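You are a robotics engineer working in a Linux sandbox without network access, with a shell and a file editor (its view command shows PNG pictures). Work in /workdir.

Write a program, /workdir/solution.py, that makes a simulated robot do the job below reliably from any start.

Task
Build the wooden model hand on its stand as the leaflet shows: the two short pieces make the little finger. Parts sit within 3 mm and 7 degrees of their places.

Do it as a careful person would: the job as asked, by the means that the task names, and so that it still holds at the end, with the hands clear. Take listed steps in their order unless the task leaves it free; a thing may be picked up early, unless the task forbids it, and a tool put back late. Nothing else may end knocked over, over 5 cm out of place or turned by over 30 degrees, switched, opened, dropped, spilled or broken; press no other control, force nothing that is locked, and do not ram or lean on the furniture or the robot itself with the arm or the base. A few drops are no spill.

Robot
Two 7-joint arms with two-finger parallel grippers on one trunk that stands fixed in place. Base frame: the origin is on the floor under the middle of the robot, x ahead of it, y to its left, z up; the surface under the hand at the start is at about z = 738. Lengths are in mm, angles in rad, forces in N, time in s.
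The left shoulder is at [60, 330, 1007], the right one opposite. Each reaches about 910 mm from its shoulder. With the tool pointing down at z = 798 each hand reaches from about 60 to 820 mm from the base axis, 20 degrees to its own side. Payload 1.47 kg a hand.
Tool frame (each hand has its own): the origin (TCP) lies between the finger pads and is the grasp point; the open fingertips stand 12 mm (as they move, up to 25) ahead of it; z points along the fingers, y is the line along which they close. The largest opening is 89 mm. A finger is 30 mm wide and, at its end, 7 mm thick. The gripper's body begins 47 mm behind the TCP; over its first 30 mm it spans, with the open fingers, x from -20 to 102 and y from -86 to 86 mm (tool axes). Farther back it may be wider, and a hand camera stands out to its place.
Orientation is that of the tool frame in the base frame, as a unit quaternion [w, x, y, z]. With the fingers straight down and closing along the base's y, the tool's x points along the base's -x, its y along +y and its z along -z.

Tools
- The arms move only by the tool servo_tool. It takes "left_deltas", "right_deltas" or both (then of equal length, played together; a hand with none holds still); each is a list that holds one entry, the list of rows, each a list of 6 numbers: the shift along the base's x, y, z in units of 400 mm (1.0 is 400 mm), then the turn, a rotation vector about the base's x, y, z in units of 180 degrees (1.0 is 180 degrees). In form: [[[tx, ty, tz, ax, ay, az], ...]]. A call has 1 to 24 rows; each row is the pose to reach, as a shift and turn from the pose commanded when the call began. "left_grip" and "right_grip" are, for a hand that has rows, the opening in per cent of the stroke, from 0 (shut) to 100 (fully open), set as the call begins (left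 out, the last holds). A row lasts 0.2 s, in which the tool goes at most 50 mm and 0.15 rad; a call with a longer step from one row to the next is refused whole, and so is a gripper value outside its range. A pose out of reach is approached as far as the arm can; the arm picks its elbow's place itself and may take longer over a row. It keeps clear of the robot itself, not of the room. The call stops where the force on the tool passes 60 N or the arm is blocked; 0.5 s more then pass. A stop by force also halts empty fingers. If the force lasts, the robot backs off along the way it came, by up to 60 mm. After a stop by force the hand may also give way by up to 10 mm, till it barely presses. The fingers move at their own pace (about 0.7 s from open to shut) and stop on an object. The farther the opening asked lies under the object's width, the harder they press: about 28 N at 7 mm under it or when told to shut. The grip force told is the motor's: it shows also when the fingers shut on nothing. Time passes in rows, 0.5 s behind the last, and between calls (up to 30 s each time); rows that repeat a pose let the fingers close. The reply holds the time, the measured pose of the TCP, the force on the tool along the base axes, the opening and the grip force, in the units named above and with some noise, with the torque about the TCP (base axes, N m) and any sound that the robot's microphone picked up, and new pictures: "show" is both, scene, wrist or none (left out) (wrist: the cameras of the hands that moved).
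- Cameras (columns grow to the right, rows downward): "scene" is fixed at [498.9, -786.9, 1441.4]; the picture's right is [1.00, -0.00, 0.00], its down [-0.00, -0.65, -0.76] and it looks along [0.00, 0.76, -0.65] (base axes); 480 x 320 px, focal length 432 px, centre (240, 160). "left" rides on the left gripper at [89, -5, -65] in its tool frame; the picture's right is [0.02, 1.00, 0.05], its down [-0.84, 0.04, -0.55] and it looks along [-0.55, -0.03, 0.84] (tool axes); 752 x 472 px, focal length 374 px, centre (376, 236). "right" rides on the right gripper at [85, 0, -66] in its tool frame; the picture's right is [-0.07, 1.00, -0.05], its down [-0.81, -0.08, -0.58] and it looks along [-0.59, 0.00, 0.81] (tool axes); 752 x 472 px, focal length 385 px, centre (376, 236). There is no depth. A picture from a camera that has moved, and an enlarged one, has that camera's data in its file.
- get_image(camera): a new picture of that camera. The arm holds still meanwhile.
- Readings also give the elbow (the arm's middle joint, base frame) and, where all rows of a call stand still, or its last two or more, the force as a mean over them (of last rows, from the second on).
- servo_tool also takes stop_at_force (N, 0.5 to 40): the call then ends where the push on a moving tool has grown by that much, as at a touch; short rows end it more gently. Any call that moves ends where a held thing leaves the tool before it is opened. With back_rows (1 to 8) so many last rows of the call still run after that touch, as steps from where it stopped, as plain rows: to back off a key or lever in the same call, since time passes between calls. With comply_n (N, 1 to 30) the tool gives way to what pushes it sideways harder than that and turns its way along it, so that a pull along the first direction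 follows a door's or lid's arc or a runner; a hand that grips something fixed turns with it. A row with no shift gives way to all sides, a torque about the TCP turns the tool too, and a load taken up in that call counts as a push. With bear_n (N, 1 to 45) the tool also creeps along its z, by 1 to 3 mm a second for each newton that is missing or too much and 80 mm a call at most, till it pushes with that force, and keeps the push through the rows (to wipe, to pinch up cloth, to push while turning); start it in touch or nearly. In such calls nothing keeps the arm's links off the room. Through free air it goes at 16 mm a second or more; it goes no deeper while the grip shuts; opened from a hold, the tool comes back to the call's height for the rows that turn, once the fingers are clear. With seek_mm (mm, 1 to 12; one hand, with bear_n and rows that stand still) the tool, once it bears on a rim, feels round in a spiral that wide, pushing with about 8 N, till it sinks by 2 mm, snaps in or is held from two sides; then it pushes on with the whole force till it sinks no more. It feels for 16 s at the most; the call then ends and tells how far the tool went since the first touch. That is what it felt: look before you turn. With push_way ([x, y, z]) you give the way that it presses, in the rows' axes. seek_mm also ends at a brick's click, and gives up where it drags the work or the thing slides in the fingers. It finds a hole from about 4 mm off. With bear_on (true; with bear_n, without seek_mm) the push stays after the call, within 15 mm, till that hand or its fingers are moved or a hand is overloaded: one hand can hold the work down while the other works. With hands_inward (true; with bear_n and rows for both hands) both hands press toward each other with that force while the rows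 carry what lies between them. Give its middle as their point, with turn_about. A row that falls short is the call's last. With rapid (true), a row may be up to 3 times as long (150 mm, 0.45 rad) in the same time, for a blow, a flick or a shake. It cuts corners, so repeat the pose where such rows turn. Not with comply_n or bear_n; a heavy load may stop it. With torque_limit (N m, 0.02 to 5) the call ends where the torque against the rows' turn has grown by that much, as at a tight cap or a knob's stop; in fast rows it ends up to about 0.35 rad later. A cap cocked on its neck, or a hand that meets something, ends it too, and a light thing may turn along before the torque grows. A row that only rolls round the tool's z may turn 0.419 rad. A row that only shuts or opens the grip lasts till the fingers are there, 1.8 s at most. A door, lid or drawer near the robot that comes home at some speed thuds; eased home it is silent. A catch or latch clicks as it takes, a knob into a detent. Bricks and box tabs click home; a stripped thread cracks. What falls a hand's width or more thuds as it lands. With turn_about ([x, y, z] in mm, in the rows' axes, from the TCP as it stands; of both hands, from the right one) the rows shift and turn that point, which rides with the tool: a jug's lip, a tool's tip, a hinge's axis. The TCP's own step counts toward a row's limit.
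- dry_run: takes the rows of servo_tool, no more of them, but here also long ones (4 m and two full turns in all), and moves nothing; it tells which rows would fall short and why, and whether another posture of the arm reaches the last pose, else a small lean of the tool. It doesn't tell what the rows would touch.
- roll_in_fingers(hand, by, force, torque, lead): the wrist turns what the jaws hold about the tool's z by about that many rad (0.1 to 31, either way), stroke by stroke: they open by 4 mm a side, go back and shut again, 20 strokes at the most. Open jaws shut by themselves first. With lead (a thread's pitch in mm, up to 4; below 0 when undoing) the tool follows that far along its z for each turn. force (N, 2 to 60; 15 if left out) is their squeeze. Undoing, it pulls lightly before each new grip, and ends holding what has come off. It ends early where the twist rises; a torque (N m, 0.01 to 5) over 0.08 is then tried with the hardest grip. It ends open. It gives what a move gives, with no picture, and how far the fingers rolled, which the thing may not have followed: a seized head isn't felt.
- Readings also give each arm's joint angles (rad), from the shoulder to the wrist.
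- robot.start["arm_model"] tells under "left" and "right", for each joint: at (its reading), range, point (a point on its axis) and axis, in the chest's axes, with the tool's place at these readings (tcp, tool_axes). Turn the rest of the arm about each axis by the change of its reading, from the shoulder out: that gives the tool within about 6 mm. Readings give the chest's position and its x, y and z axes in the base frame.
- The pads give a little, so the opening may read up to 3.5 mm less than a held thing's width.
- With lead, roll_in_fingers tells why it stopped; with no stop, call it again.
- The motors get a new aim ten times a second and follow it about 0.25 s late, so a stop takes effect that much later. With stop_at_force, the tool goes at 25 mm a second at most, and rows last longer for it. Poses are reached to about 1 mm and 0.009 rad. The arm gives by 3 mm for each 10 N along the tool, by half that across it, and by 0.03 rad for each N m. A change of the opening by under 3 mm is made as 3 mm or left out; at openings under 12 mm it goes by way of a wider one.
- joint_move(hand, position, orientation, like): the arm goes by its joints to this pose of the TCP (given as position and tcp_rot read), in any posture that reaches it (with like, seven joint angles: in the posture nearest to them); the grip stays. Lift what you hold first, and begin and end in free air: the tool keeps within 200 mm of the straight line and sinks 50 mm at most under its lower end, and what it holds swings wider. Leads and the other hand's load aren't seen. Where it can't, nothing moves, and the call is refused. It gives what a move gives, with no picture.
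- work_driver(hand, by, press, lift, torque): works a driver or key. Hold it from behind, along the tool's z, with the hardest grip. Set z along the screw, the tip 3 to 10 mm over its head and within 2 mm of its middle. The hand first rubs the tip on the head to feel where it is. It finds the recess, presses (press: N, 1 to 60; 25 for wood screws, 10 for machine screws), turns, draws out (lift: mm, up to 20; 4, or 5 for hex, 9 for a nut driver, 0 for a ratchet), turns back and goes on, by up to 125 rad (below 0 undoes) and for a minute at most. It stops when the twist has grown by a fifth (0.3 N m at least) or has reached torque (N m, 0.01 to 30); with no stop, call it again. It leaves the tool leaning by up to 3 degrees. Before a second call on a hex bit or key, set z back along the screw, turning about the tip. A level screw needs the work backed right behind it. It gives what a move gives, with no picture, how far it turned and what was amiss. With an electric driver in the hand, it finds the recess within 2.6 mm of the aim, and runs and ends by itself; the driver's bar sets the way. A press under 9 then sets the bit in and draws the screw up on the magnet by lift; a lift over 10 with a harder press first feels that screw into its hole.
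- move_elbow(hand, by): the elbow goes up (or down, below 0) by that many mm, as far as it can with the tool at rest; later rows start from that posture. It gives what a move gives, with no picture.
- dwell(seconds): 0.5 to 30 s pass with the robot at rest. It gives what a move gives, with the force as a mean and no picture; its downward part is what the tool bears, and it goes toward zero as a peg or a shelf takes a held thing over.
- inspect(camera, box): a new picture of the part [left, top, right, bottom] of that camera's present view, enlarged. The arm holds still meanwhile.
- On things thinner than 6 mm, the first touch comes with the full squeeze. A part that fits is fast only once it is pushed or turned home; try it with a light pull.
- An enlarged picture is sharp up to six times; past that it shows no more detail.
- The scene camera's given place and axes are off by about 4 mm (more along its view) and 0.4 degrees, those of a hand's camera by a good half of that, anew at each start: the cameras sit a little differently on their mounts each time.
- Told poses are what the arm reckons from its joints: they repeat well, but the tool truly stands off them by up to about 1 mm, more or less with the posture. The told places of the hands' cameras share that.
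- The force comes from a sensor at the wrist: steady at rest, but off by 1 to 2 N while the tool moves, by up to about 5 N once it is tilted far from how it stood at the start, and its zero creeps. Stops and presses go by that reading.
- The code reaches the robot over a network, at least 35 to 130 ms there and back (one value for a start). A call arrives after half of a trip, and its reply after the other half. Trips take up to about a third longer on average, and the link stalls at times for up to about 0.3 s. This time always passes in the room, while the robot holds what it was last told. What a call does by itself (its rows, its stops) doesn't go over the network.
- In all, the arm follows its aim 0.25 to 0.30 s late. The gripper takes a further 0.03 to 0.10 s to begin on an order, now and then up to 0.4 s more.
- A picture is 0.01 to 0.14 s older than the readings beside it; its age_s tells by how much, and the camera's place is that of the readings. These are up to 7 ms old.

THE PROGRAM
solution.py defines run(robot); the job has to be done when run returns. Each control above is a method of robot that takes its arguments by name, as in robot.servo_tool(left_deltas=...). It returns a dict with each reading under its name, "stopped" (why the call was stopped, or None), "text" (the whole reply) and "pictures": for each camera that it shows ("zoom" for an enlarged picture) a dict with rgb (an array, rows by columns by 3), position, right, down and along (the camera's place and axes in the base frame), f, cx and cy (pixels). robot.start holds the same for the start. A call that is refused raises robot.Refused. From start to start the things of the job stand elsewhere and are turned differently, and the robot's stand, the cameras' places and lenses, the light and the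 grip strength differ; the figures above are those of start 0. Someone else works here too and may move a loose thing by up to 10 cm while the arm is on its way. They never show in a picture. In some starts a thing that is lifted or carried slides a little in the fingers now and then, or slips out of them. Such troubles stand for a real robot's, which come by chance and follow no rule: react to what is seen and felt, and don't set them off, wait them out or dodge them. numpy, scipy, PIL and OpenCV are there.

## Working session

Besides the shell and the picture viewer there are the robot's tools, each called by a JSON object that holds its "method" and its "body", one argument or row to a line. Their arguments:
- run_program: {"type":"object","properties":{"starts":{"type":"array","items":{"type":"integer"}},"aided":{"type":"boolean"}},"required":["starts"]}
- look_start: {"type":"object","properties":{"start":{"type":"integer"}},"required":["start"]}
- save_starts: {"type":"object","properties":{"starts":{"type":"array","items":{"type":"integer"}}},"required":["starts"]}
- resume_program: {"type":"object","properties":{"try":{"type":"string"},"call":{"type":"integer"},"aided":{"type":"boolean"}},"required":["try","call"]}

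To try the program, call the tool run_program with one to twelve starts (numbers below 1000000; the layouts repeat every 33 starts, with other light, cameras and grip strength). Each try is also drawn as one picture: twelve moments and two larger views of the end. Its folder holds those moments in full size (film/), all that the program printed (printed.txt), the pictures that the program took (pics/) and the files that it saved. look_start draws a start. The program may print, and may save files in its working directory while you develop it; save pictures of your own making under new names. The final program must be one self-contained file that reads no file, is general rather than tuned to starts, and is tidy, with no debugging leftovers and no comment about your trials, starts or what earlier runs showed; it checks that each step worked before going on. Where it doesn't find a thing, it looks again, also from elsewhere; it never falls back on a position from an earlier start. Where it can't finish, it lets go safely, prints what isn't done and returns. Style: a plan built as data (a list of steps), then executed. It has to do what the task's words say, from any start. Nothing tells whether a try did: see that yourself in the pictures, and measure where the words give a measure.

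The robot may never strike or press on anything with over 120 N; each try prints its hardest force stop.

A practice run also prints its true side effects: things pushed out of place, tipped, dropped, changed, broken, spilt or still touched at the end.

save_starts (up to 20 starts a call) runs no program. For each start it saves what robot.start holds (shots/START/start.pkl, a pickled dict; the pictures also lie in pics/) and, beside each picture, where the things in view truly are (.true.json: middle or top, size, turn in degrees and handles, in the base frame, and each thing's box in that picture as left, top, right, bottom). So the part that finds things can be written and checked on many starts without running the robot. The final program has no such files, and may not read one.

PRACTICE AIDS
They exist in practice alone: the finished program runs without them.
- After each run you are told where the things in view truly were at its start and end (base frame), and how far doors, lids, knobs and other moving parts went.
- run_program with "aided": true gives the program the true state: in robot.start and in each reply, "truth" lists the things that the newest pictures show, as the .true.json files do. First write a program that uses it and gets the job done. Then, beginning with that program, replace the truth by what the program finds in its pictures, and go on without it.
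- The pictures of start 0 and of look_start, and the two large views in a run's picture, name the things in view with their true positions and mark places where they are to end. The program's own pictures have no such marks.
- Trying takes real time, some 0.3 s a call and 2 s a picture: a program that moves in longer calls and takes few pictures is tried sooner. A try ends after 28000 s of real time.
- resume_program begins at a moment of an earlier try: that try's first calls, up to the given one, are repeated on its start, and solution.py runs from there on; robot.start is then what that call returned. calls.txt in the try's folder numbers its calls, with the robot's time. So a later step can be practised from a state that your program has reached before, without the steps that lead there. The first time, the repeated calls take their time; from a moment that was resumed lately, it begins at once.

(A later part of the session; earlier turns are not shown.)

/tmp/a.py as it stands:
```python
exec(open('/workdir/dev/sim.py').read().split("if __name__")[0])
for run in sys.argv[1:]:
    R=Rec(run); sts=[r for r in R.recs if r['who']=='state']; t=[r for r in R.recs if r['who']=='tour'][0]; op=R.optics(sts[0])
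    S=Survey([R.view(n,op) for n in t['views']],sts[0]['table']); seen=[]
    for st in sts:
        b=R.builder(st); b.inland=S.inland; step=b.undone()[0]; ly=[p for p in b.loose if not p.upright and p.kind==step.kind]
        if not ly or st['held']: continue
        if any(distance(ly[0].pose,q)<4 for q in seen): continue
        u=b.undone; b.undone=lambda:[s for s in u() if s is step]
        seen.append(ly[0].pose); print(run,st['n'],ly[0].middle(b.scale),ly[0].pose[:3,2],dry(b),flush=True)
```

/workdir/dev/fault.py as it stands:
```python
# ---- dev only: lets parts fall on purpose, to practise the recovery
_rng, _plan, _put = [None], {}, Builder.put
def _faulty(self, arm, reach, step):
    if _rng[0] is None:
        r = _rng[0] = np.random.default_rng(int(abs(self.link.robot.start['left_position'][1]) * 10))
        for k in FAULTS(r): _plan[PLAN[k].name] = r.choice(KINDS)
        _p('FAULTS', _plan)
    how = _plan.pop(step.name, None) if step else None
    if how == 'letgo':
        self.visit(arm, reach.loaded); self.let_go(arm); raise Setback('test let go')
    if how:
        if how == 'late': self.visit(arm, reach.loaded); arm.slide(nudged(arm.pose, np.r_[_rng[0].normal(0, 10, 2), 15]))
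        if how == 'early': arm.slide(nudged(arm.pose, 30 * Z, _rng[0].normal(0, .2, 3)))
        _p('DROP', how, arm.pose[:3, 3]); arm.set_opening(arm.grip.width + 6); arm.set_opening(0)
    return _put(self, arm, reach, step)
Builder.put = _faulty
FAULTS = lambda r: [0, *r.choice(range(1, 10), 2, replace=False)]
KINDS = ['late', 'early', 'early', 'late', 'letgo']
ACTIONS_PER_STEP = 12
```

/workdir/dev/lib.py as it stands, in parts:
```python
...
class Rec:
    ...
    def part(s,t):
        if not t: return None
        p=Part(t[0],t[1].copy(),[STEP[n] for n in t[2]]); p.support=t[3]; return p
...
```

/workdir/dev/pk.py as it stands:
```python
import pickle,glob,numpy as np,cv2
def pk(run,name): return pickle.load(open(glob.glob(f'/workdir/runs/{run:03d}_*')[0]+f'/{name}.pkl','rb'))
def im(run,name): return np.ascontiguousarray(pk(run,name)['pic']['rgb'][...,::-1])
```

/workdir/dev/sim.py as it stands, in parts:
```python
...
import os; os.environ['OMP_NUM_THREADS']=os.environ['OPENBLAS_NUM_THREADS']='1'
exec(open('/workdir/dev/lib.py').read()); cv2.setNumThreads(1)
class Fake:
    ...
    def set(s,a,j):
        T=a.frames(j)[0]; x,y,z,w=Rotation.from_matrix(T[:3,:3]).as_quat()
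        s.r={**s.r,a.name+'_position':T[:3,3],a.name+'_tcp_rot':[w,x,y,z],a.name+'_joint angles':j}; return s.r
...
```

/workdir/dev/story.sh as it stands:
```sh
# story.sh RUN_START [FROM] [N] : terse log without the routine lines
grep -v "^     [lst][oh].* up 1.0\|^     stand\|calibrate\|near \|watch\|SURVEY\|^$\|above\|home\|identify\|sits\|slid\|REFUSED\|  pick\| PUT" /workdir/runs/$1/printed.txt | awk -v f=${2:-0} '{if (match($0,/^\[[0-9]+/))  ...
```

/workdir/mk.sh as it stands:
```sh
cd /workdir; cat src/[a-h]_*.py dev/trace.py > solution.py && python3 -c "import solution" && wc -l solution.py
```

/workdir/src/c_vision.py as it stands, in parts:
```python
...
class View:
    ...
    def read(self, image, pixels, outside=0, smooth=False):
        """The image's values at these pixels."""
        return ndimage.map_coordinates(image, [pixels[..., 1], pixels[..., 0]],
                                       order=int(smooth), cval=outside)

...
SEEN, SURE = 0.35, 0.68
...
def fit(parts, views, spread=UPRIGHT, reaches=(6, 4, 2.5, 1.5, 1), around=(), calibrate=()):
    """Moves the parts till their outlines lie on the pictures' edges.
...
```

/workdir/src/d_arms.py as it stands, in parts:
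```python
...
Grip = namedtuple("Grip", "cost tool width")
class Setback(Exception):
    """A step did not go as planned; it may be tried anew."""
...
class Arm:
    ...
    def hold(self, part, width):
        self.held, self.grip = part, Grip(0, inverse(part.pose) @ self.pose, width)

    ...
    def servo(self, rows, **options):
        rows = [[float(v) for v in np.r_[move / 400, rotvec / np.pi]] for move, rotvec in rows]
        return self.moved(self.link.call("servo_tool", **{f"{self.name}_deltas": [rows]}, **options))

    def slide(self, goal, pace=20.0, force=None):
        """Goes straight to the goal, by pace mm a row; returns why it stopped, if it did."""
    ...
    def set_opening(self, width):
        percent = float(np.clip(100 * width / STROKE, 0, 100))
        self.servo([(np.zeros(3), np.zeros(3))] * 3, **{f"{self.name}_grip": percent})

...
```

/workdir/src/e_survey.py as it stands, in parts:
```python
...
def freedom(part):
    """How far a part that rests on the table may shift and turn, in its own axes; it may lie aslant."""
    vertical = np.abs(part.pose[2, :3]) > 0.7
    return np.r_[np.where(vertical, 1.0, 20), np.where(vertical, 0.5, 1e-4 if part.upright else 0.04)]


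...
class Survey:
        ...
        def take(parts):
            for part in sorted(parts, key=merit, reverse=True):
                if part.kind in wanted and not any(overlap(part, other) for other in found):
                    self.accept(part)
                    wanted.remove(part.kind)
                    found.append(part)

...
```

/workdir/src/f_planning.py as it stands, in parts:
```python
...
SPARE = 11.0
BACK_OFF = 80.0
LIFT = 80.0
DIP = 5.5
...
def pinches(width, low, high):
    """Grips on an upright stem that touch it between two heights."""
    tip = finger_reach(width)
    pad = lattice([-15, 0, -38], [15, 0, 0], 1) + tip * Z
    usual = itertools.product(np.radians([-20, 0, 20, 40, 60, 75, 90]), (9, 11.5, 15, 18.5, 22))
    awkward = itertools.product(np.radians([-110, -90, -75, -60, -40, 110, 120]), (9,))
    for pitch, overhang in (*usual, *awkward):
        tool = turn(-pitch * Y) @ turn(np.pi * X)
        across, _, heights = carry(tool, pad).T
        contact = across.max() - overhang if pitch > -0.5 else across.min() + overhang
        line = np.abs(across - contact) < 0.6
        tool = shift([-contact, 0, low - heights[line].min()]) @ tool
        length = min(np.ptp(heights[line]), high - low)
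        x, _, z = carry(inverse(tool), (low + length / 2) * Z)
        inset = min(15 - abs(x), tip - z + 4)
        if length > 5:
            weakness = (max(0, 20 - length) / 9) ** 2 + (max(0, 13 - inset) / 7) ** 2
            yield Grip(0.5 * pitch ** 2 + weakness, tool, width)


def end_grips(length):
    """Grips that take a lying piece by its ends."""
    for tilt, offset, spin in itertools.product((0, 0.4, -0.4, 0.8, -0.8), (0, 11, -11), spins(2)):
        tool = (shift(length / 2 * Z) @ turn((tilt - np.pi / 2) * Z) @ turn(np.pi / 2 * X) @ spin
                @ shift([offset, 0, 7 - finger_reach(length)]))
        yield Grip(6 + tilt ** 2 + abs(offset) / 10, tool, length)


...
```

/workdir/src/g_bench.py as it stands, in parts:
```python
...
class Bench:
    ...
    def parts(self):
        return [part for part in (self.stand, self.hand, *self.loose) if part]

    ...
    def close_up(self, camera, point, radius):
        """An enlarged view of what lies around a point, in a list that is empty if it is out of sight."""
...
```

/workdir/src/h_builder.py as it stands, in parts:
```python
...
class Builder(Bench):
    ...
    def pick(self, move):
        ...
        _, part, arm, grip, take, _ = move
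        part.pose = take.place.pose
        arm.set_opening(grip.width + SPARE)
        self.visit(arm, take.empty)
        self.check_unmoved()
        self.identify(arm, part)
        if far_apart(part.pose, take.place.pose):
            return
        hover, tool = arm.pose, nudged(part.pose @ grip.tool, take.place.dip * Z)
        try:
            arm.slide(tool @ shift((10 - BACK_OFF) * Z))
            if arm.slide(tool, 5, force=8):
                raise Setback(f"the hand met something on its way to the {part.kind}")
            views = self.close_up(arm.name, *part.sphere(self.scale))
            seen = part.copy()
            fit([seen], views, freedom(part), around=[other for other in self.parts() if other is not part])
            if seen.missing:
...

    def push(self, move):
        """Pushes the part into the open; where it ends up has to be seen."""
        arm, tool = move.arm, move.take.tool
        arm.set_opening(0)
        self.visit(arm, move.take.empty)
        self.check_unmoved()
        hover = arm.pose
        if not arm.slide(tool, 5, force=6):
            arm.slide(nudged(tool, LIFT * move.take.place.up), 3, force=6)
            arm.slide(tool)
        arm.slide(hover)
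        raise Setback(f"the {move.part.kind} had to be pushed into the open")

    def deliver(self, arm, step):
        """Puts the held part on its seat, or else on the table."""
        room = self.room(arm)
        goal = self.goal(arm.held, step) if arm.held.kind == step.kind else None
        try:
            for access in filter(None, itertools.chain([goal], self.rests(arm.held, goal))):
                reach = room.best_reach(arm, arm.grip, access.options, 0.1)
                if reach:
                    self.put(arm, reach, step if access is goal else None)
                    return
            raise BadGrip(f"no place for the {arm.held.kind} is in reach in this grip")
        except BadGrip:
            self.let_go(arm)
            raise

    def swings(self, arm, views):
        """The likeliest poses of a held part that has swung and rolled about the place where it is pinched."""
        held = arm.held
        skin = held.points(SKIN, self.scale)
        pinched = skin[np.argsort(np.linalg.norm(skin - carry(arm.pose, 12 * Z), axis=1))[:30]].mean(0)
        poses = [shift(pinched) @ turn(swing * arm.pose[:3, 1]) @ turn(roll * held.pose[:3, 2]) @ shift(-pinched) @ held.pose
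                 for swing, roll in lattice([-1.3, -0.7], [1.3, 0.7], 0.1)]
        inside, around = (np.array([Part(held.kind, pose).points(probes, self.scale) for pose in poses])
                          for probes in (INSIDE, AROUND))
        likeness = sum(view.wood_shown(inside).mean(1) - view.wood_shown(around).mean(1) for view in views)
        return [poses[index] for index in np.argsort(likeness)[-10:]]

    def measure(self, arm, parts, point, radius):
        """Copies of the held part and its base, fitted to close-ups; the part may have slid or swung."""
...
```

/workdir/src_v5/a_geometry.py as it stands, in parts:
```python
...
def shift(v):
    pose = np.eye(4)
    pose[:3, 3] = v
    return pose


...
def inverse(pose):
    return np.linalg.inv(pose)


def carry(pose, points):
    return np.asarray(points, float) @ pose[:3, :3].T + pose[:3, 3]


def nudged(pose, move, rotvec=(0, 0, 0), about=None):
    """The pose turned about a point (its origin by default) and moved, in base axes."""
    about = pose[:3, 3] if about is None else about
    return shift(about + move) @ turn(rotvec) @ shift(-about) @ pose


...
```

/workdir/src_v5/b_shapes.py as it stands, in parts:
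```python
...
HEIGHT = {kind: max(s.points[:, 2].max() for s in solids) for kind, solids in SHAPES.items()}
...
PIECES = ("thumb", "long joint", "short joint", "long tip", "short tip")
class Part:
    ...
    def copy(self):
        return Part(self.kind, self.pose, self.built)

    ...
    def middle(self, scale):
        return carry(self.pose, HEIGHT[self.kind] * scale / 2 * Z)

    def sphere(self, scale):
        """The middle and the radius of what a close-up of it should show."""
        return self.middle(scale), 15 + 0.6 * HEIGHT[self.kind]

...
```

```bash
cd /workdir && python3 - <<'E'
import sys; sys.path.insert(0,'/workdir/dev'); from ed import sub
sub('f',(("        x, _, z = carry(inverse(tool), (low","def end_grips"),
'''        x, _, z = carry(inverse(tool), (low + length / 2) * Z)
        inset = min(15 - abs(x), tip - z + 4)
        beside = across[np.abs(heights - heights[line].min() - length / 2) < 0.6] - contact
        margin = min(beside.max(), -beside.min())
        if length > 5 and margin > 3.2:
            shortfalls = np.maximum([(20 - length) / 9, (13 - inset) / 7, (7 - margin) / 2], 0)
            yield Grip(0.5 * pitch ** 2 + shortfalls @ shortfalls, tool, width)


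'''),('''"""Grips on an upright stem that touch it between two heights."""''','''"""Grips on an upright stem that touch it between two heights; they are weak near a pad's edge."""'''))
sub('h',(("        hover, tool = arm.pose, nudged(part.pose","    def push(self"),
'''        hover = arm.pose
        try:
            seen = self.grasp(arm, part, grip, take.place.dip)
            self.loose.remove(part)
            arm.hold(seen, grip.width)
            arm.servo([(height * take.place.up, np.zeros(3)) for height in (2, 5, 9, 14, 22, 35, 50, 65, LIFT)])
        except Setback:
            arm.shunned.append(take.there)
            arm.slide(hover)
            raise
        if part.kind == "palm" and not part.upright:
            arm.hold(self.measure(arm, [arm.held], *arm.held.sphere(self.scale))[0], grip.width)

    def grasp(self, arm, part, grip, dip):
        """Sets the fingers around the part and shuts them on it; returns the part as it was last seen."""
        tool = nudged(part.pose @ grip.tool, dip * Z)
        arm.slide(tool @ shift((10 - BACK_OFF) * Z))
        if arm.slide(tool, 5, force=8):
            raise Setback(f"the hand met something on its way to the {part.kind}")
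        seen = part.copy()
        fit([seen], self.close_up(arm.name, *part.sphere(self.scale)), freedom(part), around=set(self.parts()) - {part})
        if seen.missing:
            raise Setback(f"the {part.kind} is not between the fingers")
        aside = carry(inverse(arm.pose), (seen if seen.support > SEEN else part).middle(self.scale))[1]
        if abs(aside) > 0.7 and part.kind in PIECES:
            arm.slide(arm.pose @ shift(np.clip(aside, -4, 4) * Y))
        if dip:
            arm.slide(nudged(arm.pose, -dip * Z), 0.6, force=2.5)
        arm.set_opening(0)
        if not -4.5 < arm.opening - grip.width < 2:
            arm.set_opening(grip.width + SPARE)
            raise Setback(f"the fingers did not close on the {part.kind}")
        return seen if seen.support > SURE else part

'''))
E
python3 - <<'E'
exec(open('/workdir/dev/lib.py').read())
def row(gs):
    for g in gs:
        p=np.arctan2(g.tool[0,2],-g.tool[2,2]); s=1 if p>-.5 else -1
        yield f"{np.degrees(p):.0f}/{s*g.tool[0,3]+(25*abs(np.sin(p)) if s*p>=0 else 13*abs(np.sin(p)))+15*abs(np.cos(p)):.0f}:{g.cost:.1f}"
print('peg',*row(pinches(5.8,2.5,10.2))); print('short tip',*row(pinches(15,13.7,33.2))); print('short joint',*row(pinches(16.2,9.5,22.5)))
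E
(timeout 560 python3 dev/sim.py $(seq 0 2 32) > /tmp/s0.txt & timeout 560 python3 dev/sim.py $(seq 1 2 31) > /tmp/s1.txt; wait); cat /tmp/s0.txt /tmp/s1.txt | sort -n | awk '{printf "%s:%s:%s ", $1,$2,$5}'; echo; grep -h "REST\|FAIL\|LETGO" /tmp/s[01].txt | cut -c1-180
```

```text
peg -20/15:6.5 -20/18:2.6 -20/22:2.6 0/9:2.4 0/12:2.4 0/15:2.4 0/18:2.4 0/22:2.4 20/9:2.6 20/12:2.5 20/15:2.5 20/19:2.5 20/22:2.6 40/9:4.6 40/12:4.3 40/15:4.8 40/19:4.2 40/22:5.6 60/19:4.3 60/22:4.3 75/12:5.4 75/15:4.5 75/19:4.5 75/22:4.5 90/9:4.8 90/12:4.8 90/15:4.8 90/19:4.8 90/22:4.8 -110/9:5.6 -90/9:4.8 -40/9:4.6 110/9:5.6 120/9:6.2
short tip -20/11:5.6 -20/15:1.6 -20/18:0.4 -20/22:0.1 0/9:0.3 0/12:0.0 0/15:0.0 0/18:0.0 0/22:0.5 20/9:1.0 20/12:0.4 20/15:0.1 20/19:0.1 20/22:0.3 40/9:1.3 40/12:0.6 40/15:0.3 40/19:0.3 40/22:0.9 60/9:2.0 60/12:2.0 60/15:1.5 60/19:1.0 60/22:1.0 75/9:3.9 75/12:1.2 75/15:1.1 75/19:1.1 75/22:1.1 90/9:1.5 90/12:1.5 90/15:1.5 90/19:1.5 90/22:1.5 -110/9:2.2 -90/9:1.5 -75/9:3.9 -60/9:2.0 -40/9:1.3 110/9:2.2 120/9:2.7
short joint -20/15:3.5 -20/18:1.2 -20/22:0.9 0/9:0.9 0/12:0.7 0/15:0.7 0/18:0.7 0/22:1.1 20/9:1.3 20/12:0.9 20/15:0.8 20/19:0.8 20/22:1.0 40/9:1.4 40/12:1.2 40/15:1.2 40/19:1.2 40/22:2.0 60/9:5.0 60/12:5.0 60/15:4.5 60/19:2.3 60/22:2.3 75/12:2.7 75/15:2.4 75/19:2.4 75/22:2.4 90/9:2.7 90/12:2.7 90/15:2.7 90/19:2.7 90/22:2.7 -110/9:3.5 -90/9:2.7 -60/9:5.0 -40/9:1.4 110/9:3.5 120/9:4.0
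0:ok:r0/1.7 little:finger's:grip 1:ok:r20p/8.2 2:ok:l40/0.8 3:ok:r20p/7.3 4:ok:r20/1.2 5:ok:l40/0.7 6:ok:r60/4.4 7:ok:l60/2.9 8:ok:r20/1.2 9:ok:l60/2.2 10:ok:l40/0.9 11:ok:r20p/6.6 12:ok:r0/0.7 13:ok:r20/1.0 14:ok:r20/0.7 15:ok:r20/0.7 16:FAIL:r60/2.8 17:ok:r0/0.8 18:ok:r0p/6.0 19:ok:r75p/9.3 20:ok:l0/2.2 21:ok:l0/1.0 22:ok:r75p/7.7 23:ok:r75p/7.9 24:ok:l40/0.5 25:ok:r40/0.9 26:ok:r20/2.0 27:ok:l20/2.1 28:ok:r20/1.9 29:ok:r20/0.7 30:ok:r0/0.6 31:ok:l40p/10.2 32:ok:l40/0.6 
2 ok   26s j35 l40/0.8 r20/0.1 r40/0.6 l20/1.8 l20/2.1 l20/2.9 r20/0.5 l40/1.7 l20/1.7 r40/0.3>REST l20/1.9
16 FAIL 17s j18 r60/2.8 r20/0.2 l40/0.6 r40/1.9 r40/4.7
9 ok   34s j34 l60/2.2 l40/0.7 l0/0.3 l20/1.2 l20/2.7 l0/1.4 l0/0.3 l20/1.1 l20/2.4 l60_/2.3>REST l0/0.8
21 ok   30s j35 l0/1.0 l20/0.3 l0/0.3 l0/1.1 l0/1.6 r0/0.9>REST l0/2.9 l0/0.1 l0/0.7 l20/1.1 l0/1.7
```

```bash
cd /workdir && python3 - <<'E'
import sys; sys.path.insert(0,'/workdir/dev'); from ed import sub
sub('f',(("        beside = across[","def end_grips"),
'''        beside = across[np.abs(heights - heights[line].min() - length / 2) < 0.6] - contact
        scant = lying and min(beside.max(), -beside.min()) < DIP
        if length > 5:
            weakness = (max(0, 20 - length) / 9) ** 2 + (max(0, 13 - inset) / 7) ** 2
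            yield Grip(np.inf if scant else 0.5 * pitch ** 2 + weakness, tool, width)


'''),('''def pinches(width, low, high):
    """Grips on an upright stem that touch it between two heights; they are weak near a pad's edge."""''',
'''def pinches(width, low, high, lying):
    """Grips on a stem along z that touch it between two heights.

    If it is lying, the table may stop the fingers early, so the pads have to reach well past it.
    """'''),
("def grips_on(kind, scale):","def grips_on(kind, scale, lying):"),
("share * HEIGHT[kind], top]))]","share * HEIGHT[kind], top]), lying)]"),
("grip._replace(tool=spin @ grip.tool) for grip in pinches(*scale * np.array([32, 37, 60])) for","grip._replace(tool=spin @ grip.tool)\n             for grip in pinches(*scale * np.array([32, 37, 60]), lying) for"),
("np.array([5.8, 2.5, 10.2]))","np.array([5.8, 2.5, 10.2]), lying)"))
sub('h',("grips_on(part.kind, self.scale)","grips_on(part.kind, self.scale, not part.upright)"))
E
python3 - <<'E'
exec(open('/workdir/dev/lib.py').read())
def row(gs):
    for g in gs:
        p=np.arctan2(g.tool[0,2],-g.tool[2,2]); s=1 if p>-.5 else -1
        o=s*g.tool[0,3]+(25*abs(np.sin(p)) if s*p>=0 else 13*abs(np.sin(p)))+15*abs(np.cos(p))
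        if np.isfinite(g.cost) and o<13 and abs(p)>.5: yield f"{np.degrees(p):.0f}/{o:.0f}:{g.cost:.1f}"
for sc in (.93,1.08):
  print('peg',*row(pinches(*sc*np.array([5.8,2.5,10.2]),True))); print('short tip',*row(pinches(*sc*np.array([15,9.8,33.2]),True))); print('short joint',*row(pinches(*sc*np.array([16.2,9.5,22.5]),True)))
E
(timeout 560 python3 dev/sim.py 16 19 21 22 23 31 3 9 12 > /tmp/s0.txt & timeout 560 python3 /tmp/a.py 023_start305 023_start299 026_start330 026_start331  > /tmp/s1.txt; wait); cat /tmp/s[01].txt | cut -c1-180
```

```text
peg 90/9:5.1 90/12:5.1 -110/9:5.8 -90/9:5.1 110/9:5.8 120/9:6.3
short tip 40/9:1.3 40/12:0.8 60/9:0.9 60/12:0.9 75/12:1.0 90/9:1.3 90/12:1.3 -110/9:2.0 -90/9:1.3 -60/9:0.9 -40/9:1.3 110/9:2.0 120/9:2.5
short joint 40/9:1.5 40/12:1.4 75/12:2.7 90/9:3.0 90/12:3.0 -110/9:3.7 -90/9:3.0 -40/9:1.5 110/9:3.7 120/9:4.3
peg 90/9:4.5 90/12:4.5 -110/9:5.3 -90/9:4.5 110/9:5.3 120/9:5.8
short tip 40/9:1.3 40/12:0.9 60/9:0.9 60/12:0.7 75/12:0.9 90/9:1.2 90/12:1.2 -110/9:2.1 -90/9:1.2 -60/9:0.9 -40/9:1.3 110/9:2.1 120/9:2.5
short joint 40/9:1.3 40/12:0.9 75/12:2.1 90/9:2.4 90/12:2.4 -110/9:3.2 -90/9:2.4 -40/9:1.3 110/9:3.2 120/9:3.7
16 ok   29s j38 r60/2.8 r20/0.2 l40/0.6 r40/1.9 r40/4.7 l20/8.3 r40/0.3 r40/1.9 l60/3.5 l40/4.9
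19 ok   19s j29 r60p/8.6 r40/0.4 r40/0.6 r0/1.6 r20/2.7 r0/2.7 r20/0.4 r20/2.1 r0/2.2 r0/2.9
21 ok   25s j29 l0/1.0 l20/0.3 l0/0.3 l0/1.1 l0/1.6 l20/7.2 l0/0.1 l0/0.7 l20/1.1 l0/1.7
22 ok   13s j33 r40p/7.1 l60/0.7 l20/0.9 l20/1.6 l0/1.4 r20/2.5 r40/1.0 l20/1.3 l20/1.5 l0/1.4
23 ok   10s j26 r60p/7.6 r60/0.8 r20/1.0 r0/1.6 r20/1.7 r0/2.0 r20/1.0 r20/1.4 r20/1.7 r0/1.4
31 ok   10s j28 l60p/8.3 l0/0.3 l20/0.6 l0/0.8 l0/0.8 l0/2.0 l20/0.4 l0/0.7 l0/0.7 l0/1.1
3 ok   28s j36 r20p/7.3 l40/0.4 l20/0.5 l20/1.2 r20/1.9 l20/6.2 l60_/2.1 r0/1.1 r0/1.2 r40/2.7
9 ok   37s j34 l60/2.2 l40/0.7 l0/0.3 l20/1.2 l20/2.7 l0/1.4 l0/0.3 l20/1.1 l20/2.4 l60_/1.7>REST l0/0.8
12 ok   18s j29 r0/0.7 r0/0.4 r0/0.4 r0/0.9 l0/1.3 r0/2.7 l90_/4.4 r0/0.7 r0/0.8 r0/1.1
023_start305 600 [672.14  54.19 753.05] [-0.7  -0.71 -0.03] ok   3s j6 r40_/2.7
023_start305 651 [683.98  50.62 752.64] [-0.75 -0.66 -0.03] ok   2s j6 r40_/2.8
023_start305 698 [683.88  59.79 753.06] [-0.67 -0.74 -0.03] ok   3s j5 r60_/2.9
little finger's tip: no grip on the short tip is in reach
023_start305 758 [ 858.77 -181.89  753.14] [ 0.89 -0.45 -0.03] FAIL 5s j0 
023_start299 652 [742.75  53.8  751.98] [-0.9  -0.44 -0.03] ok   19s j8 PUSHl[ 0. 60.] l90_/9.1>LAY l90_/3.4
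023_start299 694 [742.8   84.33 752.03] [-0.89 -0.45 -0.03] ok   17s j7 l90_/8.6>LAY l90_/3.4
023_start299 738 [753.83  48.92 752.21] [-0.99 -0.1  -0.03] ok   18s j7 l90_/10.6>LAY l90_/3.4
023_start299 782 [743.18  78.72 752.18] [-0.97 -0.25 -0.03] ok   18s j7 l90_/8.9>LAY l90_/3.4
026_start330 126 [ 522.57 -196.64  753.37] [-0.91 -0.4  -0.11] ok   3s j5 r90p_/9.3
026_start330 208 [688.51  -1.63 749.39] [ 0.7   0.71 -0.05] ok   4s j8 r120_/3.1>LAY r60_/1.8
026_start330 235 [ 540.  -116.   748.7] [ 0.   -1.   -0.03] ok   1s j5 r60_/1.8
026_start330 382 [ 449.42 -123.02  745.85] [-0.59  0.81 -0.05] ok   1s j4 r60_/2.0
026_start331 144 [768.8  -13.24 751.92] [-0.98 -0.17 -0.1 ] ok   4s j3 r90p_/10.2
026_start331 187 [771.72 -15.5  752.67] [-0.99 -0.14 -0.1 ] ok   4s j3 r90p_/10.2
026_start331 289 [733.08 166.79 747.95] [ 0.57 -0.82 -0.03] ok   6s j11 l90_/10.5>LAY r60_/1.5
026_start331 318 [ 480.   -132.    746.38] [ 0.   -1.   -0.03] ok   1s j6 r60_/1.5
026_start331 619 [720.24 -41.27 743.32] [ 0.99 -0.1  -0.05] ok   20s j9 l110_/4.3>LAY r60_/2.4
026_start331 651 [460.   -80.   742.38] [-0.   -1.   -0.03] ok   2s j5 r60_/2.4
026_start331 659 [465.51 -80.95 742.91] [-0.05 -1.   -0.04] ok   1s j4 r60_/2.3
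```

```bash
cd /workdir && sh mk.sh && cat dev/fault.py >> solution.py; echo "KINDS = ['late', 'early', 'early']; FAULTS = lambda r: [0, r.choice(range(1, 10))]; ACTIONS_PER_STEP = 20" >> solution.py
```

```text
2193 solution.py
```

{"method": "run_program", "body": {
  "starts": [344,346,349,352,356]
}}

```text
start 344: the program ran to its end; ended at 1484 s after 687 calls; force stops 0; side effects: none; picture: runs/027_start344/film.png
truly, at the start (base frame, mm): wrist stand middle [602.0, -104.0, 778.0], turned -65.0 degrees; wooden palm middle [531.0, -272.0, 795.0], turned 2.0 degrees; long finger joint middle [392.0, 8.0, 770.0], turned -159.0 degrees; long fingertip middle [450.0, -155.0, 771.0], turned -20.0 degrees; long finger joint middle [703.0, -178.0, 770.0], turned 9.0 degrees; long fingertip middle [436.0, 41.0, 771.0], turned -13.0 degrees; long finger joint middle [343.0, -5.0, 770.0], turned 68.0 degrees; long fingertip middle [500.0, -102.0, 771.0], turned -18.0 degrees; short finger joint middle [699.0, -254.0, 763.0], turned 117.0 degrees; short fingertip middle [642.0, -364.0, 764.0], turned 22.0 degrees; thick thumb middle [553.0, -29.0, 787.0], turned -162.0 degrees; peg board middle [527.0, 7.0, 755.0], turned -56.0 degrees
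truly, at the end (base frame, mm): wrist stand middle [602.0, -104.0, 778.0], turned -65.0 degrees; wooden palm middle [605.0, -111.0, 844.0], turned 114.0 degrees; long finger joint middle [418.0, 25.0, 754.0], turned 102.0 degrees; long fingertip middle [450.0, -155.0, 771.0], turned -20.0 degrees; long finger joint middle [607.0, -114.0, 907.0], turned -132.0 degrees; long fingertip middle [363.0, -36.0, 771.0], turned -5.0 degrees; long finger joint middle [616.0, -135.0, 902.0], turned 137.0 degrees; long fingertip middle [500.0, -102.0, 771.0], turned -18.0 degrees; short finger joint middle [699.0, -254.0, 763.0], turned 117.0 degrees; short fingertip middle [388.0, -97.0, 764.0], turned -124.0 degrees; thick thumb middle [631.0, -169.0, 856.0], turned -142.0 degrees; door lever middle [717.0, 604.0, 1025.0], turned to -0.0 degrees (shut 0.0, open 40.0); grooved post middle [727.0, -427.0, 827.0], turned -95.0 degrees
truly, parts that move: door lever turns from 0 (shut) to 40 (open) degrees: -0 at the start, -0 to -0 on the way, -0 at the end; door turns from 0 (shut) to 100 (open) degrees: 0 at the start, 0 to 0 on the way, 0 at the end

start 346: the program ran to its end; ended at 472 s after 302 calls; force stops 0; side effects: none; picture: runs/027_start346/film.png
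truly, at the start (base frame, mm): wrist stand middle [710.0, 64.0, 775.0], turned 67.0 degrees; wooden palm middle [862.0, -56.0, 790.0], turned 37.0 degrees; long finger joint middle [481.0, 149.0, 779.0], turned -98.0 degrees; long fingertip middle [498.0, -31.0, 769.0], turned -5.0 degrees; long finger joint middle [580.0, 117.0, 768.0], turned 6.0 degrees; long fingertip middle [445.0, 42.0, 769.0], turned -164.0 degrees; long finger joint middle [656.0, 226.0, 768.0], turned 98.0 degrees; long fingertip middle [568.0, -84.0, 769.0], turned 126.0 degrees; short finger joint middle [616.0, 92.0, 762.0], turned 76.0 degrees; short fingertip middle [462.0, 233.0, 762.0], turned 174.0 degrees; thick thumb middle [661.0, -50.0, 772.0], turned 48.0 degrees; peg board middle [524.0, 171.0, 754.0], turned -23.0 degrees; leaflet middle [767.0, 338.0, 871.0], turned -31.0 degrees
truly, at the end (base frame, mm): wrist stand middle [710.0, 64.0, 775.0], turned 67.0 degrees; wooden palm middle [569.0, 54.0, 760.0], turned 82.0 degrees; long finger joint middle [480.0, 150.0, 779.0], turned -98.0 degrees; long fingertip middle [498.0, -31.0, 769.0], turned -5.0 degrees; long finger joint middle [444.0, -16.0, 768.0], turned -26.0 degrees; long fingertip middle [445.0, 42.0, 769.0], turned -164.0 degrees; long finger joint middle [656.0, 226.0, 768.0], turned 98.0 degrees; long fingertip middle [568.0, -84.0, 769.0], turned 126.0 degrees; short finger joint middle [553.0, -32.0, 762.0], turned 2.0 degrees; short fingertip middle [462.0, 233.0, 762.0], turned 174.0 degrees; thick thumb middle [661.0, -50.0, 772.0], turned 48.0 degrees; door lever middle [441.0, 773.0, 1026.0], turned to -0.0 degrees (shut 0.0, open 40.0); light switch rocker middle [775.0, 529.0, 1198.0], turned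 to 7.0 degrees (shut -7.0, open 7.0); leaflet middle [767.0, 338.0, 871.0], turned -31.0 degrees
truly, parts that move: light switch rocker turns from -7 (shut) to 7 (open) degrees: 7 at the start, 7 to 7 on the way, 7 at the end; door lever turns from 0 (shut) to 40 (open) degrees: -0 at the start, -0 to -0 on the way, -0 at the end

start 349: the program ran to its end; ended at 764 s after 496 calls; force stops 0; side effects: none; picture: runs/027_start349/film.png
truly, at the start (base frame, mm): wrist stand middle [710.0, -211.0, 772.0], turned 105.0 degrees; wooden palm middle [861.0, -277.0, 787.0], turned -130.0 degrees; long finger joint middle [643.0, 160.0, 765.0], turned -50.0 degrees; long fingertip middle [538.0, 116.0, 766.0], turned 137.0 degrees; long finger joint middle [682.0, -2.0, 765.0], turned 137.0 degrees; long fingertip middle [582.0, -196.0, 766.0], turned -114.0 degrees; long finger joint middle [537.0, -210.0, 765.0], turned 130.0 degrees; long fingertip middle [569.0, 128.0, 766.0], turned -167.0 degrees; short finger joint middle [524.0, -264.0, 760.0], turned 138.0 degrees; short fingertip middle [424.0, -175.0, 760.0], turned 97.0 degrees; thick thumb middle [728.0, -21.0, 769.0], turned 158.0 degrees; peg board middle [484.0, -74.0, 752.0], turned -26.0 degrees; grooved post middle [749.0, -452.0, 826.0], turned -66.0 degrees; grooved post middle [806.0, -426.0, 826.0], turned -66.0 degrees
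truly, at the end (base frame, mm): wrist stand middle [710.0, -211.0, 772.0], turned 105.0 degrees; wooden palm middle [712.0, -217.0, 830.0], turned 106.0 degrees; long finger joint middle [707.0, -201.0, 881.0], turned -170.0 degrees; long fingertip middle [713.0, -220.0, 918.0], turned 33.0 degrees; long finger joint middle [718.0, -240.0, 880.0], turned 167.0 degrees; long fingertip middle [718.0, -240.0, 914.0], turned 155.0 degrees; long finger joint middle [713.0, -220.0, 885.0], turned -140.0 degrees; long fingertip middle [708.0, -201.0, 915.0], turned 89.0 degrees; short finger joint middle [702.0, -181.0, 870.0], turned -132.0 degrees; short fingertip middle [702.0, -181.0, 892.0], turned -53.0 degrees; thick thumb middle [727.0, -270.0, 840.0], turned 61.0 degrees; door lever middle [722.0, 608.0, 1024.0], turned to -0.0 degrees (shut 0.0, open 40.0); grooved post middle [749.0, -452.0, 826.0], turned -66.0 degrees; door middle [557.0, 845.0, 1002.0], turned to 0.0 degrees (shut 0.0, open 100.0)
truly, parts that move: door lever turns from 0 (shut) to 40 (open) degrees: -0 at the start, -0 to -0 on the way, -0 at the end; door turns from 0 (shut) to 100 (open) degrees: 0 at the start, 0 to 0 on the way, 0 at the end

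start 352: the program ran to its end; ended at 1502 s after 880 calls; force stops 0; side effects: none; picture: runs/027_start352/film.png
truly, at the start (base frame, mm): wrist stand middle [650.0, 63.0, 776.0], turned -8.0 degrees; wooden palm middle [783.0, -6.0, 794.0], turned 106.0 degrees; long finger joint middle [468.0, -23.0, 768.0], turned -123.0 degrees; long fingertip middle [531.0, -38.0, 769.0], turned 70.0 degrees; long finger joint middle [509.0, 62.0, 768.0], turned 51.0 degrees; long fingertip middle [600.0, -99.0, 769.0], turned -128.0 degrees; long finger joint middle [407.0, -3.0, 768.0], turned -65.0 degrees; long fingertip middle [680.0, -64.0, 769.0], turned 135.0 degrees; short finger joint middle [653.0, -115.0, 762.0], turned -81.0 degrees; short fingertip middle [387.0, 91.0, 762.0], turned -44.0 degrees; thick thumb middle [539.0, -108.0, 773.0], turned 59.0 degrees; peg board middle [497.0, 205.0, 753.0], turned -50.0 degrees
truly, at the end (base frame, mm): wrist stand middle [650.0, 63.0, 776.0], turned -8.0 degrees; wooden palm middle [643.0, 65.0, 842.0], turned -8.0 degrees; long finger joint middle [639.0, 65.0, 905.0], turned -86.0 degrees; long fingertip middle [640.0, 65.0, 943.0], turned 107.0 degrees; long finger joint middle [663.0, 62.0, 901.0], turned 88.0 degrees; long fingertip middle [617.0, 68.0, 938.0], turned -91.0 degrees; long finger joint middle [616.0, 68.0, 900.0], turned 157.0 degrees; long fingertip middle [663.0, 62.0, 939.0], turned 157.0 degrees; short finger joint middle [685.0, 58.0, 888.0], turned 165.0 degrees; short fingertip middle [488.0, -46.0, 751.0], turned -132.0 degrees; thick thumb middle [580.0, 74.0, 854.0], turned 27.0 degrees; door lever middle [569.0, 782.0, 1024.0], turned to -0.0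 degrees (shut 0.0, open 40.0); light switch rocker middle [832.0, 463.0, 1196.0], turned to 7.0 degrees (shut -7.0, open 7.0); peg board middle [515.0, 225.0, 753.0], turned -45.0 degrees
truly, parts that move: door lever turns from 0 (shut) to 40 (open) degrees: -0 at the start, -0 to -0 on the way, -0 at the end; light switch rocker turns from -7 (shut) to 7 (open) degrees: 7 at the start, 7 to 7 on the way, 7 at the end

start 356: the program ran to its end; ended at 911 s after 390 calls; force stops 0; side effects: none; picture: runs/027_start356/film.png
truly, at the start (base frame, mm): wrist stand middle [700.0, -47.0, 783.0], turned 154.0 degrees; wooden palm middle [719.0, -201.0, 801.0], turned -74.0 degrees; long finger joint middle [593.0, 114.0, 788.0], turned -91.0 degrees; long fingertip middle [519.0, 163.0, 776.0], turned -13.0 degrees; long finger joint middle [710.0, 79.0, 775.0], turned 13.0 degrees; long fingertip middle [517.0, 112.0, 789.0], turned 83.0 degrees; long finger joint middle [523.0, -137.0, 775.0], turned -160.0 degrees; long fingertip middle [510.0, -84.0, 776.0], turned -97.0 degrees; short finger joint middle [767.0, 20.0, 768.0], turned -89.0 degrees; short fingertip middle [435.0, 18.0, 782.0], turned -19.0 degrees; thick thumb middle [657.0, -173.0, 779.0], turned 112.0 degrees; peg board middle [532.0, 58.0, 760.0], turned -59.0 degrees; leaflet middle [895.0, 133.0, 885.0], turned -51.0 degrees
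truly, at the end (base frame, mm): wrist stand middle [700.0, -47.0, 783.0], turned 154.0 degrees; wooden palm middle [784.0, 28.0, 769.0], turned 93.0 degrees; long finger joint middle [593.0, 114.0, 788.0], turned -91.0 degrees; long fingertip middle [519.0, 163.0, 776.0], turned -13.0 degrees; long finger joint middle [388.0, -21.0, 775.0], turned -2.0 degrees; long fingertip middle [517.0, 112.0, 789.0], turned 83.0 degrees; long finger joint middle [523.0, -137.0, 775.0], turned -160.0 degrees; long fingertip middle [510.0, -84.0, 776.0], turned -97.0 degrees; short finger joint middle [830.0, 36.0, 758.0], turned -93.0 degrees; short fingertip middle [435.0, 18.0, 782.0], turned -19.0 degrees; thick thumb middle [657.0, -173.0, 779.0], turned 112.0 degrees; door lever middle [684.0, 673.0, 1030.0], turned to -0.0 degrees (shut 0.0, open 40.0)
truly, parts that move: door lever turns from 0 (shut) to 40 (open) degrees: -0 at the start, -0 to -0 on the way, -0 at the end
```

```bash
cd /workdir && for a in "344 0" "346 60" "352 60" "356 60"; do set -- $a; echo == $1; sh dev/story.sh 027_start$1 $2 400 | grep -v "sight .* 0.[789]\|NOTE\|palm .* up 1.0" | cut -c1-105 | awk '!s[$0]++' | head -42; done
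```

```text
== 344
[54] CHOOSE palm right [ 539. -272. 746.] cost 0.1+0.0+0.6 z[-0.34 -0. -0.94] to [ 601. -101. 858.]
[64] grasp r palm 0.63 e52 d[-0.3 -0. 0.1] r[-0. -0. -0.]
[66] FAULTS {'palm': np.str_('early'), "middle finger's joint": np.str_('early')}
[67] DROP early [ 542.8 -271.1 919.5]
[68] SOUND heard: thud, thud
palm: the palm is no longer in the fingers
 palm [ 603. -404. 762.] up -0.1 yaw 68 m1.07 s0.70 
[100] CHOOSE palm right [ 690. -428. 745.] cost 2.3+0.7+0.5 z[ 0.87 -0. -0.5 ] to [376. -89. 793.]
[109] grasp r short tip 0.91 e35 d[-0.1 0.3 -0.3] r[-0. -0. -0.]
[124] STOP servo_tool 3: F
[126] CHOOSE palm right [ 556. -386. 766.] cost 0.1+0.3+0.3 z[-0.14 -0.97 0.2 ] to [ 626. -479. 777.]
palm: the palm had to be pushed into the open
 palm [ 564. -283. 761.] up -0.1 yaw 57 m1.16 s0.75 
[166] CHOOSE palm right [ 522. -256. 766.] cost 7.6+0.3+0.4 z[-0. -1. -0.] to [ 419. -146. 851.]
[176] grasp r palm 0.59 e20 d[-0.5 -0.2 0.9] r[0.1 0.8 0.5]
[177] STOP servo_tool 2.5: F
[182] sight lrs palm 0.66
[192] STOP servo_tool 3: F
[194] CHOOSE palm right [ 400. -148. 745.] cost 0.3+0.1+0.6 z[ 0. 0. -1.] to [600. -98. 857.]
[205] grasp r palm 0.84 e122 d[ 0.1 -0.4 -0.2] r[ 0. -0. -0.]
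[223] CHOOSE thumb right [553. -29. 759.] cost 0.1+0.1+0.0 z[ 0.34 -0. -0.94] to [ 633. -185. 882.]
[234] grasp r thumb 0.94 e68 d[-0.2 -0. -0. ] r[ 0. -0. 0.]
[253] CHOOSE index finger's joint right [343. -5. 745.] cost 0.0+0.0+0.5 z[ 0. -0. -1.] to [ 616. -137. 9
[263] grasp r long joint 0.94 e76 d[-0.3 -0.3 -0.3] r[ 0. -0. 0.]
[281] CHOOSE middle finger's joint right [393. 8. 746.] cost 0.1+0.1+0.6 z[ 0. -0. -1.] to [ 605. -111. 9
[291] grasp r long joint 0.94 e75 d[-0.3 -0.4 -0.3] r[ 0. -0. 0.]
[294] DROP early [395.8 9. 899.7]
[295] SOUND heard: thud
middle finger's joint: the long joint is no longer in the fingers
 long joint [418. 27. 754.] up -0.0 yaw 105 m1.30 s0.86
[335] CHOOSE middle finger's joint right [ 704. -178. 746.] cost 0.6+0.3+1.2 z[ 0.64 -0. -0.77] to [600. 
[345] grasp r long joint 0.91 e49 d[-0.1 -0.2 0.3] r[ 0. -0. 0.]
[365] CHOOSE ring finger's joint right [437. 45. 745.] cost 0.0+0.0+0.0 z[ 0. -0. -1.] to [364. -36. 800.
[375] grasp r long tip 0.93 e48 d[ 0.3 -0.1 0.8] r[ 0. -0. -0.]
[389] STOP servo_tool 3: F
ring finger's joint: no grip on the long joint is in reach
 long joint [418. 26. 755.] up -0.0 yaw 105 m1.45 s0.76
 long joint [419. 26. 755.] up -0.0 yaw 105 m1.49 s0.80
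 long joint [418. 26. 755.] up -0.0 yaw 105 m1.48 s0.78
 long joint [418. 26. 755.] up -0.0 yaw 105 m1.46 s0.77
 long joint [418. 25. 755.] up -0.0 yaw 105 m1.49 s0.81
 long joint [418. 25. 755.] up -0.0 yaw 105 m1.44 s0.75
== 346
[70] grasp r palm 0.69 e51 d[-0.4 -0.1 0.5] r[-0. 0. 0.]
[72] FAULTS {'palm': np.str_('late'), "middle finger's tip": np.str_('late')}
[74] DROP late [683.7 34.9 989.6]
palm: the palm is no longer in the fingers
 palm [570. 61. 760.] up -0.0 yaw 82 m1.07 s0.77 
[106] CHOOSE palm right [579. 117. 745.] cost 0.3+0.4+0.0 z[ 0.34 -0. -0.94] to [441. -19. 787.]
[116] grasp r long joint 0.93 e45 d[ 0.2 0.1 -0. ] r[ 0. -0. -0.]
[131] CHOOSE palm left [615. 92. 745.] cost 1.2+1.6+0.0 z[ 0. -0. -1.] to [558. -36. 779.]
[142] grasp l short joint 0.77 e32 d[-0. -0.4 0.1] r[-0. -0. 0.]
[148] sight lrs short joint 0.65
[161] CHOOSE palm right [552. -32. 745.] cost 0.9+0.0+0.0 z[ 0. -0. -1.] to [555. -30. 779.]
[172] grasp r short joint 0.93 e54 d[0.2 0.2 0.2] r[ 0. -0. 0.]
[186] CHOOSE palm right [552. -32. 745.] cost 0.9+0.0+0.0 z[ 0. -0. -1.] to [555. -30. 779.]
[195] grasp r short joint 0.93 e55 d[0.4 0.2 0.5] r[ 0. -0. 0.]
[209] CHOOSE palm right [552. -32. 745.] cost 0.9+0.0+0.0 z[ 0. -0. -1.] to [555. -30. 779.]
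[218] grasp r short joint 0.93 e54 d[0.3 0. 0.4] r[ 0. -0. 0.]
[232] CHOOSE palm right [552. -32. 745.] cost 0.9+0.0+0.0 z[ 0. -0. -1.] to [555. -30. 779.]
[241] grasp r short joint 0.93 e54 d[0.4 0.2 0.5] r[ 0. -0. 0.]
[253] STOP servo_tool 3: F
[255] CHOOSE palm right [552. -32. 745.] cost 0.9+0.0+0.0 z[ 0. -0. -1.] to [555. -30. 779.]
[264] grasp r short joint 0.92 e53 d[0. 0.2 0.3] r[ 0. -0. 0.]
[278] CHOOSE palm right [552. -32. 745.] cost 0.9+0.0+0.0 z[ 0. -0. -1.] to [555. -30. 779.]
[287] grasp r short joint 0.93 e54 d[ 0.2 -0. 0.5] r[ 0. -0. 0.]
[299] STOP servo_tool 3: F
Not done: palm, thumb, index finger's joint, middle finger's joint, ring finger's joint, little finger's 
[302] END
== 352
[69] grasp r palm 0.87 e80 d[-0.4 -0.4 0.3] r[-0. -0. 0.]
[71] FAULTS {'palm': np.str_('early'), "index finger's joint": np.str_('early')}
[72] DROP early [778.5 -9.3 973. ]
[73] SOUND heard: thud, thud
palm: the palm is no longer in the fingers
 palm [ 679. -216. 760.] up -0.1 yaw -140 m1.01 s0.70 
[105] CHOOSE palm right [ 647. -178. 764.] cost 7.6+1.4+1.2 z[ 0. 1. -0.] to [637. 50. 897.]
[115] grasp r palm 0.54 e15 d[0.1 0.8 1.1] r[ 0.5 0.4 -0.2]
[116] STOP servo_tool 2.5: F
[121] sight lrs palm 0.59
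[140] STOP servo_tool 7: F
[164] CHOOSE thumb right [ 539. -108. 744.] cost 0.0+0.0+0.2 z[ 0. -0. -1.] to [574. 76. 865.]
[176] grasp r thumb 0.84 e68 d[-0.1 -0.3 -0.1] r[0. 0. 0.]
[194] CHOOSE index finger's joint left [407. -3. 743.] cost 0.1+0.0+0.0 z[ 0.34 -0. -0.94] to [612. 70. 9
[205] grasp l long joint 0.93 e65 d[ 0. 0. -0.1] r[-0. -0. 0.]
[208] DROP early [404.5 0.6 892.2]
[209] SOUND heard: thud
index finger's joint: the long joint is no longer in the fingers
 short tip [382. 130. 751.] up -0.1 yaw 167 m1.37 s0.88 
 long joint [352. 87. 753.] up -0.0 yaw 17 m1.28 s0.81
[243] CHOOSE index finger's joint left [345. 110. 754.] cost 0.9+0.2+0.3 z[ 0.87 -0. -0.5 ] to [597. 77. 
[253] grasp l long joint 0.82 e51 d[-0.5 0.5 -0.3] r[-0.1 -0. 0.1]
[273] CHOOSE middle finger's joint left [468. -23. 744.] cost 0.2+0.0+0.3 z[ 0.34 -0. -0.94] to [638. 66.
[283] grasp l long joint 0.85 e56 d[-0.4 -0.1 0. ] r[-0. -0. -0.]
[302] CHOOSE ring finger's joint left [509. 62. 744.] cost 0.4+0.0+0.6 z[ 0.34 -0. -0.94] to [662. 62. 92
[313] grasp l long joint 0.90 e60 d[-0.2 -0.2 -0.4] r[ 0. -0. -0.]
[332] CHOOSE little finger's joint right [ 653. -115. 745.] cost 2.0+0.5+3.4 z[-0.34 -0. -0.94] to [688. 
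[343] grasp r short joint 0.92 e60 d[-0.2 0.4 -0.1] r[ 0. -0. 0.]
[363] CHOOSE index finger's tip left [600. -98. 744.] cost 0.1+0.0+0.0 z[ 0.34 -0. -0.94] to [612. 70. 95
[375] grasp l long tip 0.93 e55 d[-0.1 -0.1 0.1] r[-0. -0. -0.]
[393] CHOOSE middle finger's tip left [531. -38. 744.] cost 0.1+0.0+0.4 z[ 0.34 -0. -0.94] to [635. 66. 9
[403] grasp l long tip 0.93 e54 d[ 0.1 -0.4 0.7] r[-0. -0. 0.]
[422] CHOOSE ring finger's tip left [679. -63. 744.] cost 0.3+0.3+0.4 z[ 0.34 -0. -0.94] to [662. 63. 971
[433] grasp l long tip 0.93 e53 d[ 0. -0.2 -0.1] r[-0. -0. -0.]
[451] CHOOSE little finger's tip left [377. 111. 752.] cost 0.6+1.3+1.3 z[ 0.42 -0.87 -0.25] to [373. 159
little finger's tip: the short tip had to be pushed into the open
 short tip [412. 104. 750.] up -0.0 yaw -168 m1.36 s0.88
[493] CHOOSE little finger's tip left [415. 86. 751.] cost 0.1+0.6+0.6 z[-0.13 -0.98 0.13] to [382. 130. 
 short tip [451. 86. 751.] up -0.0 yaw -137 m1.26 s0.81
[536] CHOOSE little finger's tip left [465. 72. 752.] cost 0.9+1.2+1.2 z[-0.76 -0.6 -0.26] to [477. 68. 7
[542] STOP servo_tool 6: F
 short tip [410. 99. 751.] up -0.0 yaw -169 m1.37 s0.89
== 356
[68] grasp r palm 0.86 e155 d[-0.2 -0.1 0. ] r[ 0. -0. -0.]
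[70] FAULTS {'palm': np.str_('late'), "little finger's joint": np.str_('early')}
[72] DROP late [704.5 -39.5 958.3]
palm: the palm is no longer in the fingers
 palm [778. 32. 771.] up 0.0 yaw 94 m1.06 s0.74 
[133] CHOOSE palm left [710. 80. 750.] cost 0.1+0.0+0.0 z[ 0.34 -0. -0.94] to [385. -17. 789.]
[143] grasp l long joint 0.89 e62 d[-0. 0.1 -0.2] r[ 0. -0. 0.]
[158] CHOOSE palm left [727. 28. 769.] cost 0.9+1.9+1.9 z[-0.52 -0.69 0.51] to [830. -31. 781.]
[165] STOP servo_tool 6: F
palm: the palm had to be pushed into the open
 palm [783. 37. 770.] up 0.1 yaw 93 m1.07 s0.74 
 short joint [830. 37. 759.] up 0.0 yaw 84 m1.12 s0.80
palm: no grip on the palm is in reach
 palm [783. 37. 770.] up 0.1 yaw 93 m1.09 s0.75 
 short joint [829. 36. 758.] up 0.0 yaw 84 m1.26 s0.69 
 palm [783. 37. 770.] up 0.1 yaw 93 m1.04 s0.70 
 short joint [829. 36. 758.] up 0.0 yaw 85 m1.25 s0.69
[266] CHOOSE palm left [732. 34. 766.] cost 0.9+2.1+2.1 z[-0.58 -0.64 0.5 ] to [836. -27. 781.]
[272] STOP servo_tool 6: F
 palm [784. 36. 770.] up 0.1 yaw 93 m1.07 s0.73 
 short joint [829. 36. 758.] up 0.0 yaw 85 m1.28 s0.70 
 palm [784. 36. 770.] up 0.1 yaw 93 m1.09 s0.75 
 short joint [829. 37. 759.] up 0.0 yaw 86 m1.31 s0.73 
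 palm [784. 36. 770.] up 0.1 yaw 93 m1.07 s0.74 
 short joint [829. 37. 758.] up 0.0 yaw 85 m1.24 s0.66
 palm [784. 36. 770.] up 0.1 yaw 93 m1.09 s0.74 
 short joint [830. 37. 758.] up 0.0 yaw 85 m1.30 s0.71 
Not done: palm, thumb, index finger's joint, middle finger's joint, ring finger's joint, little finger's 
[390] END
```

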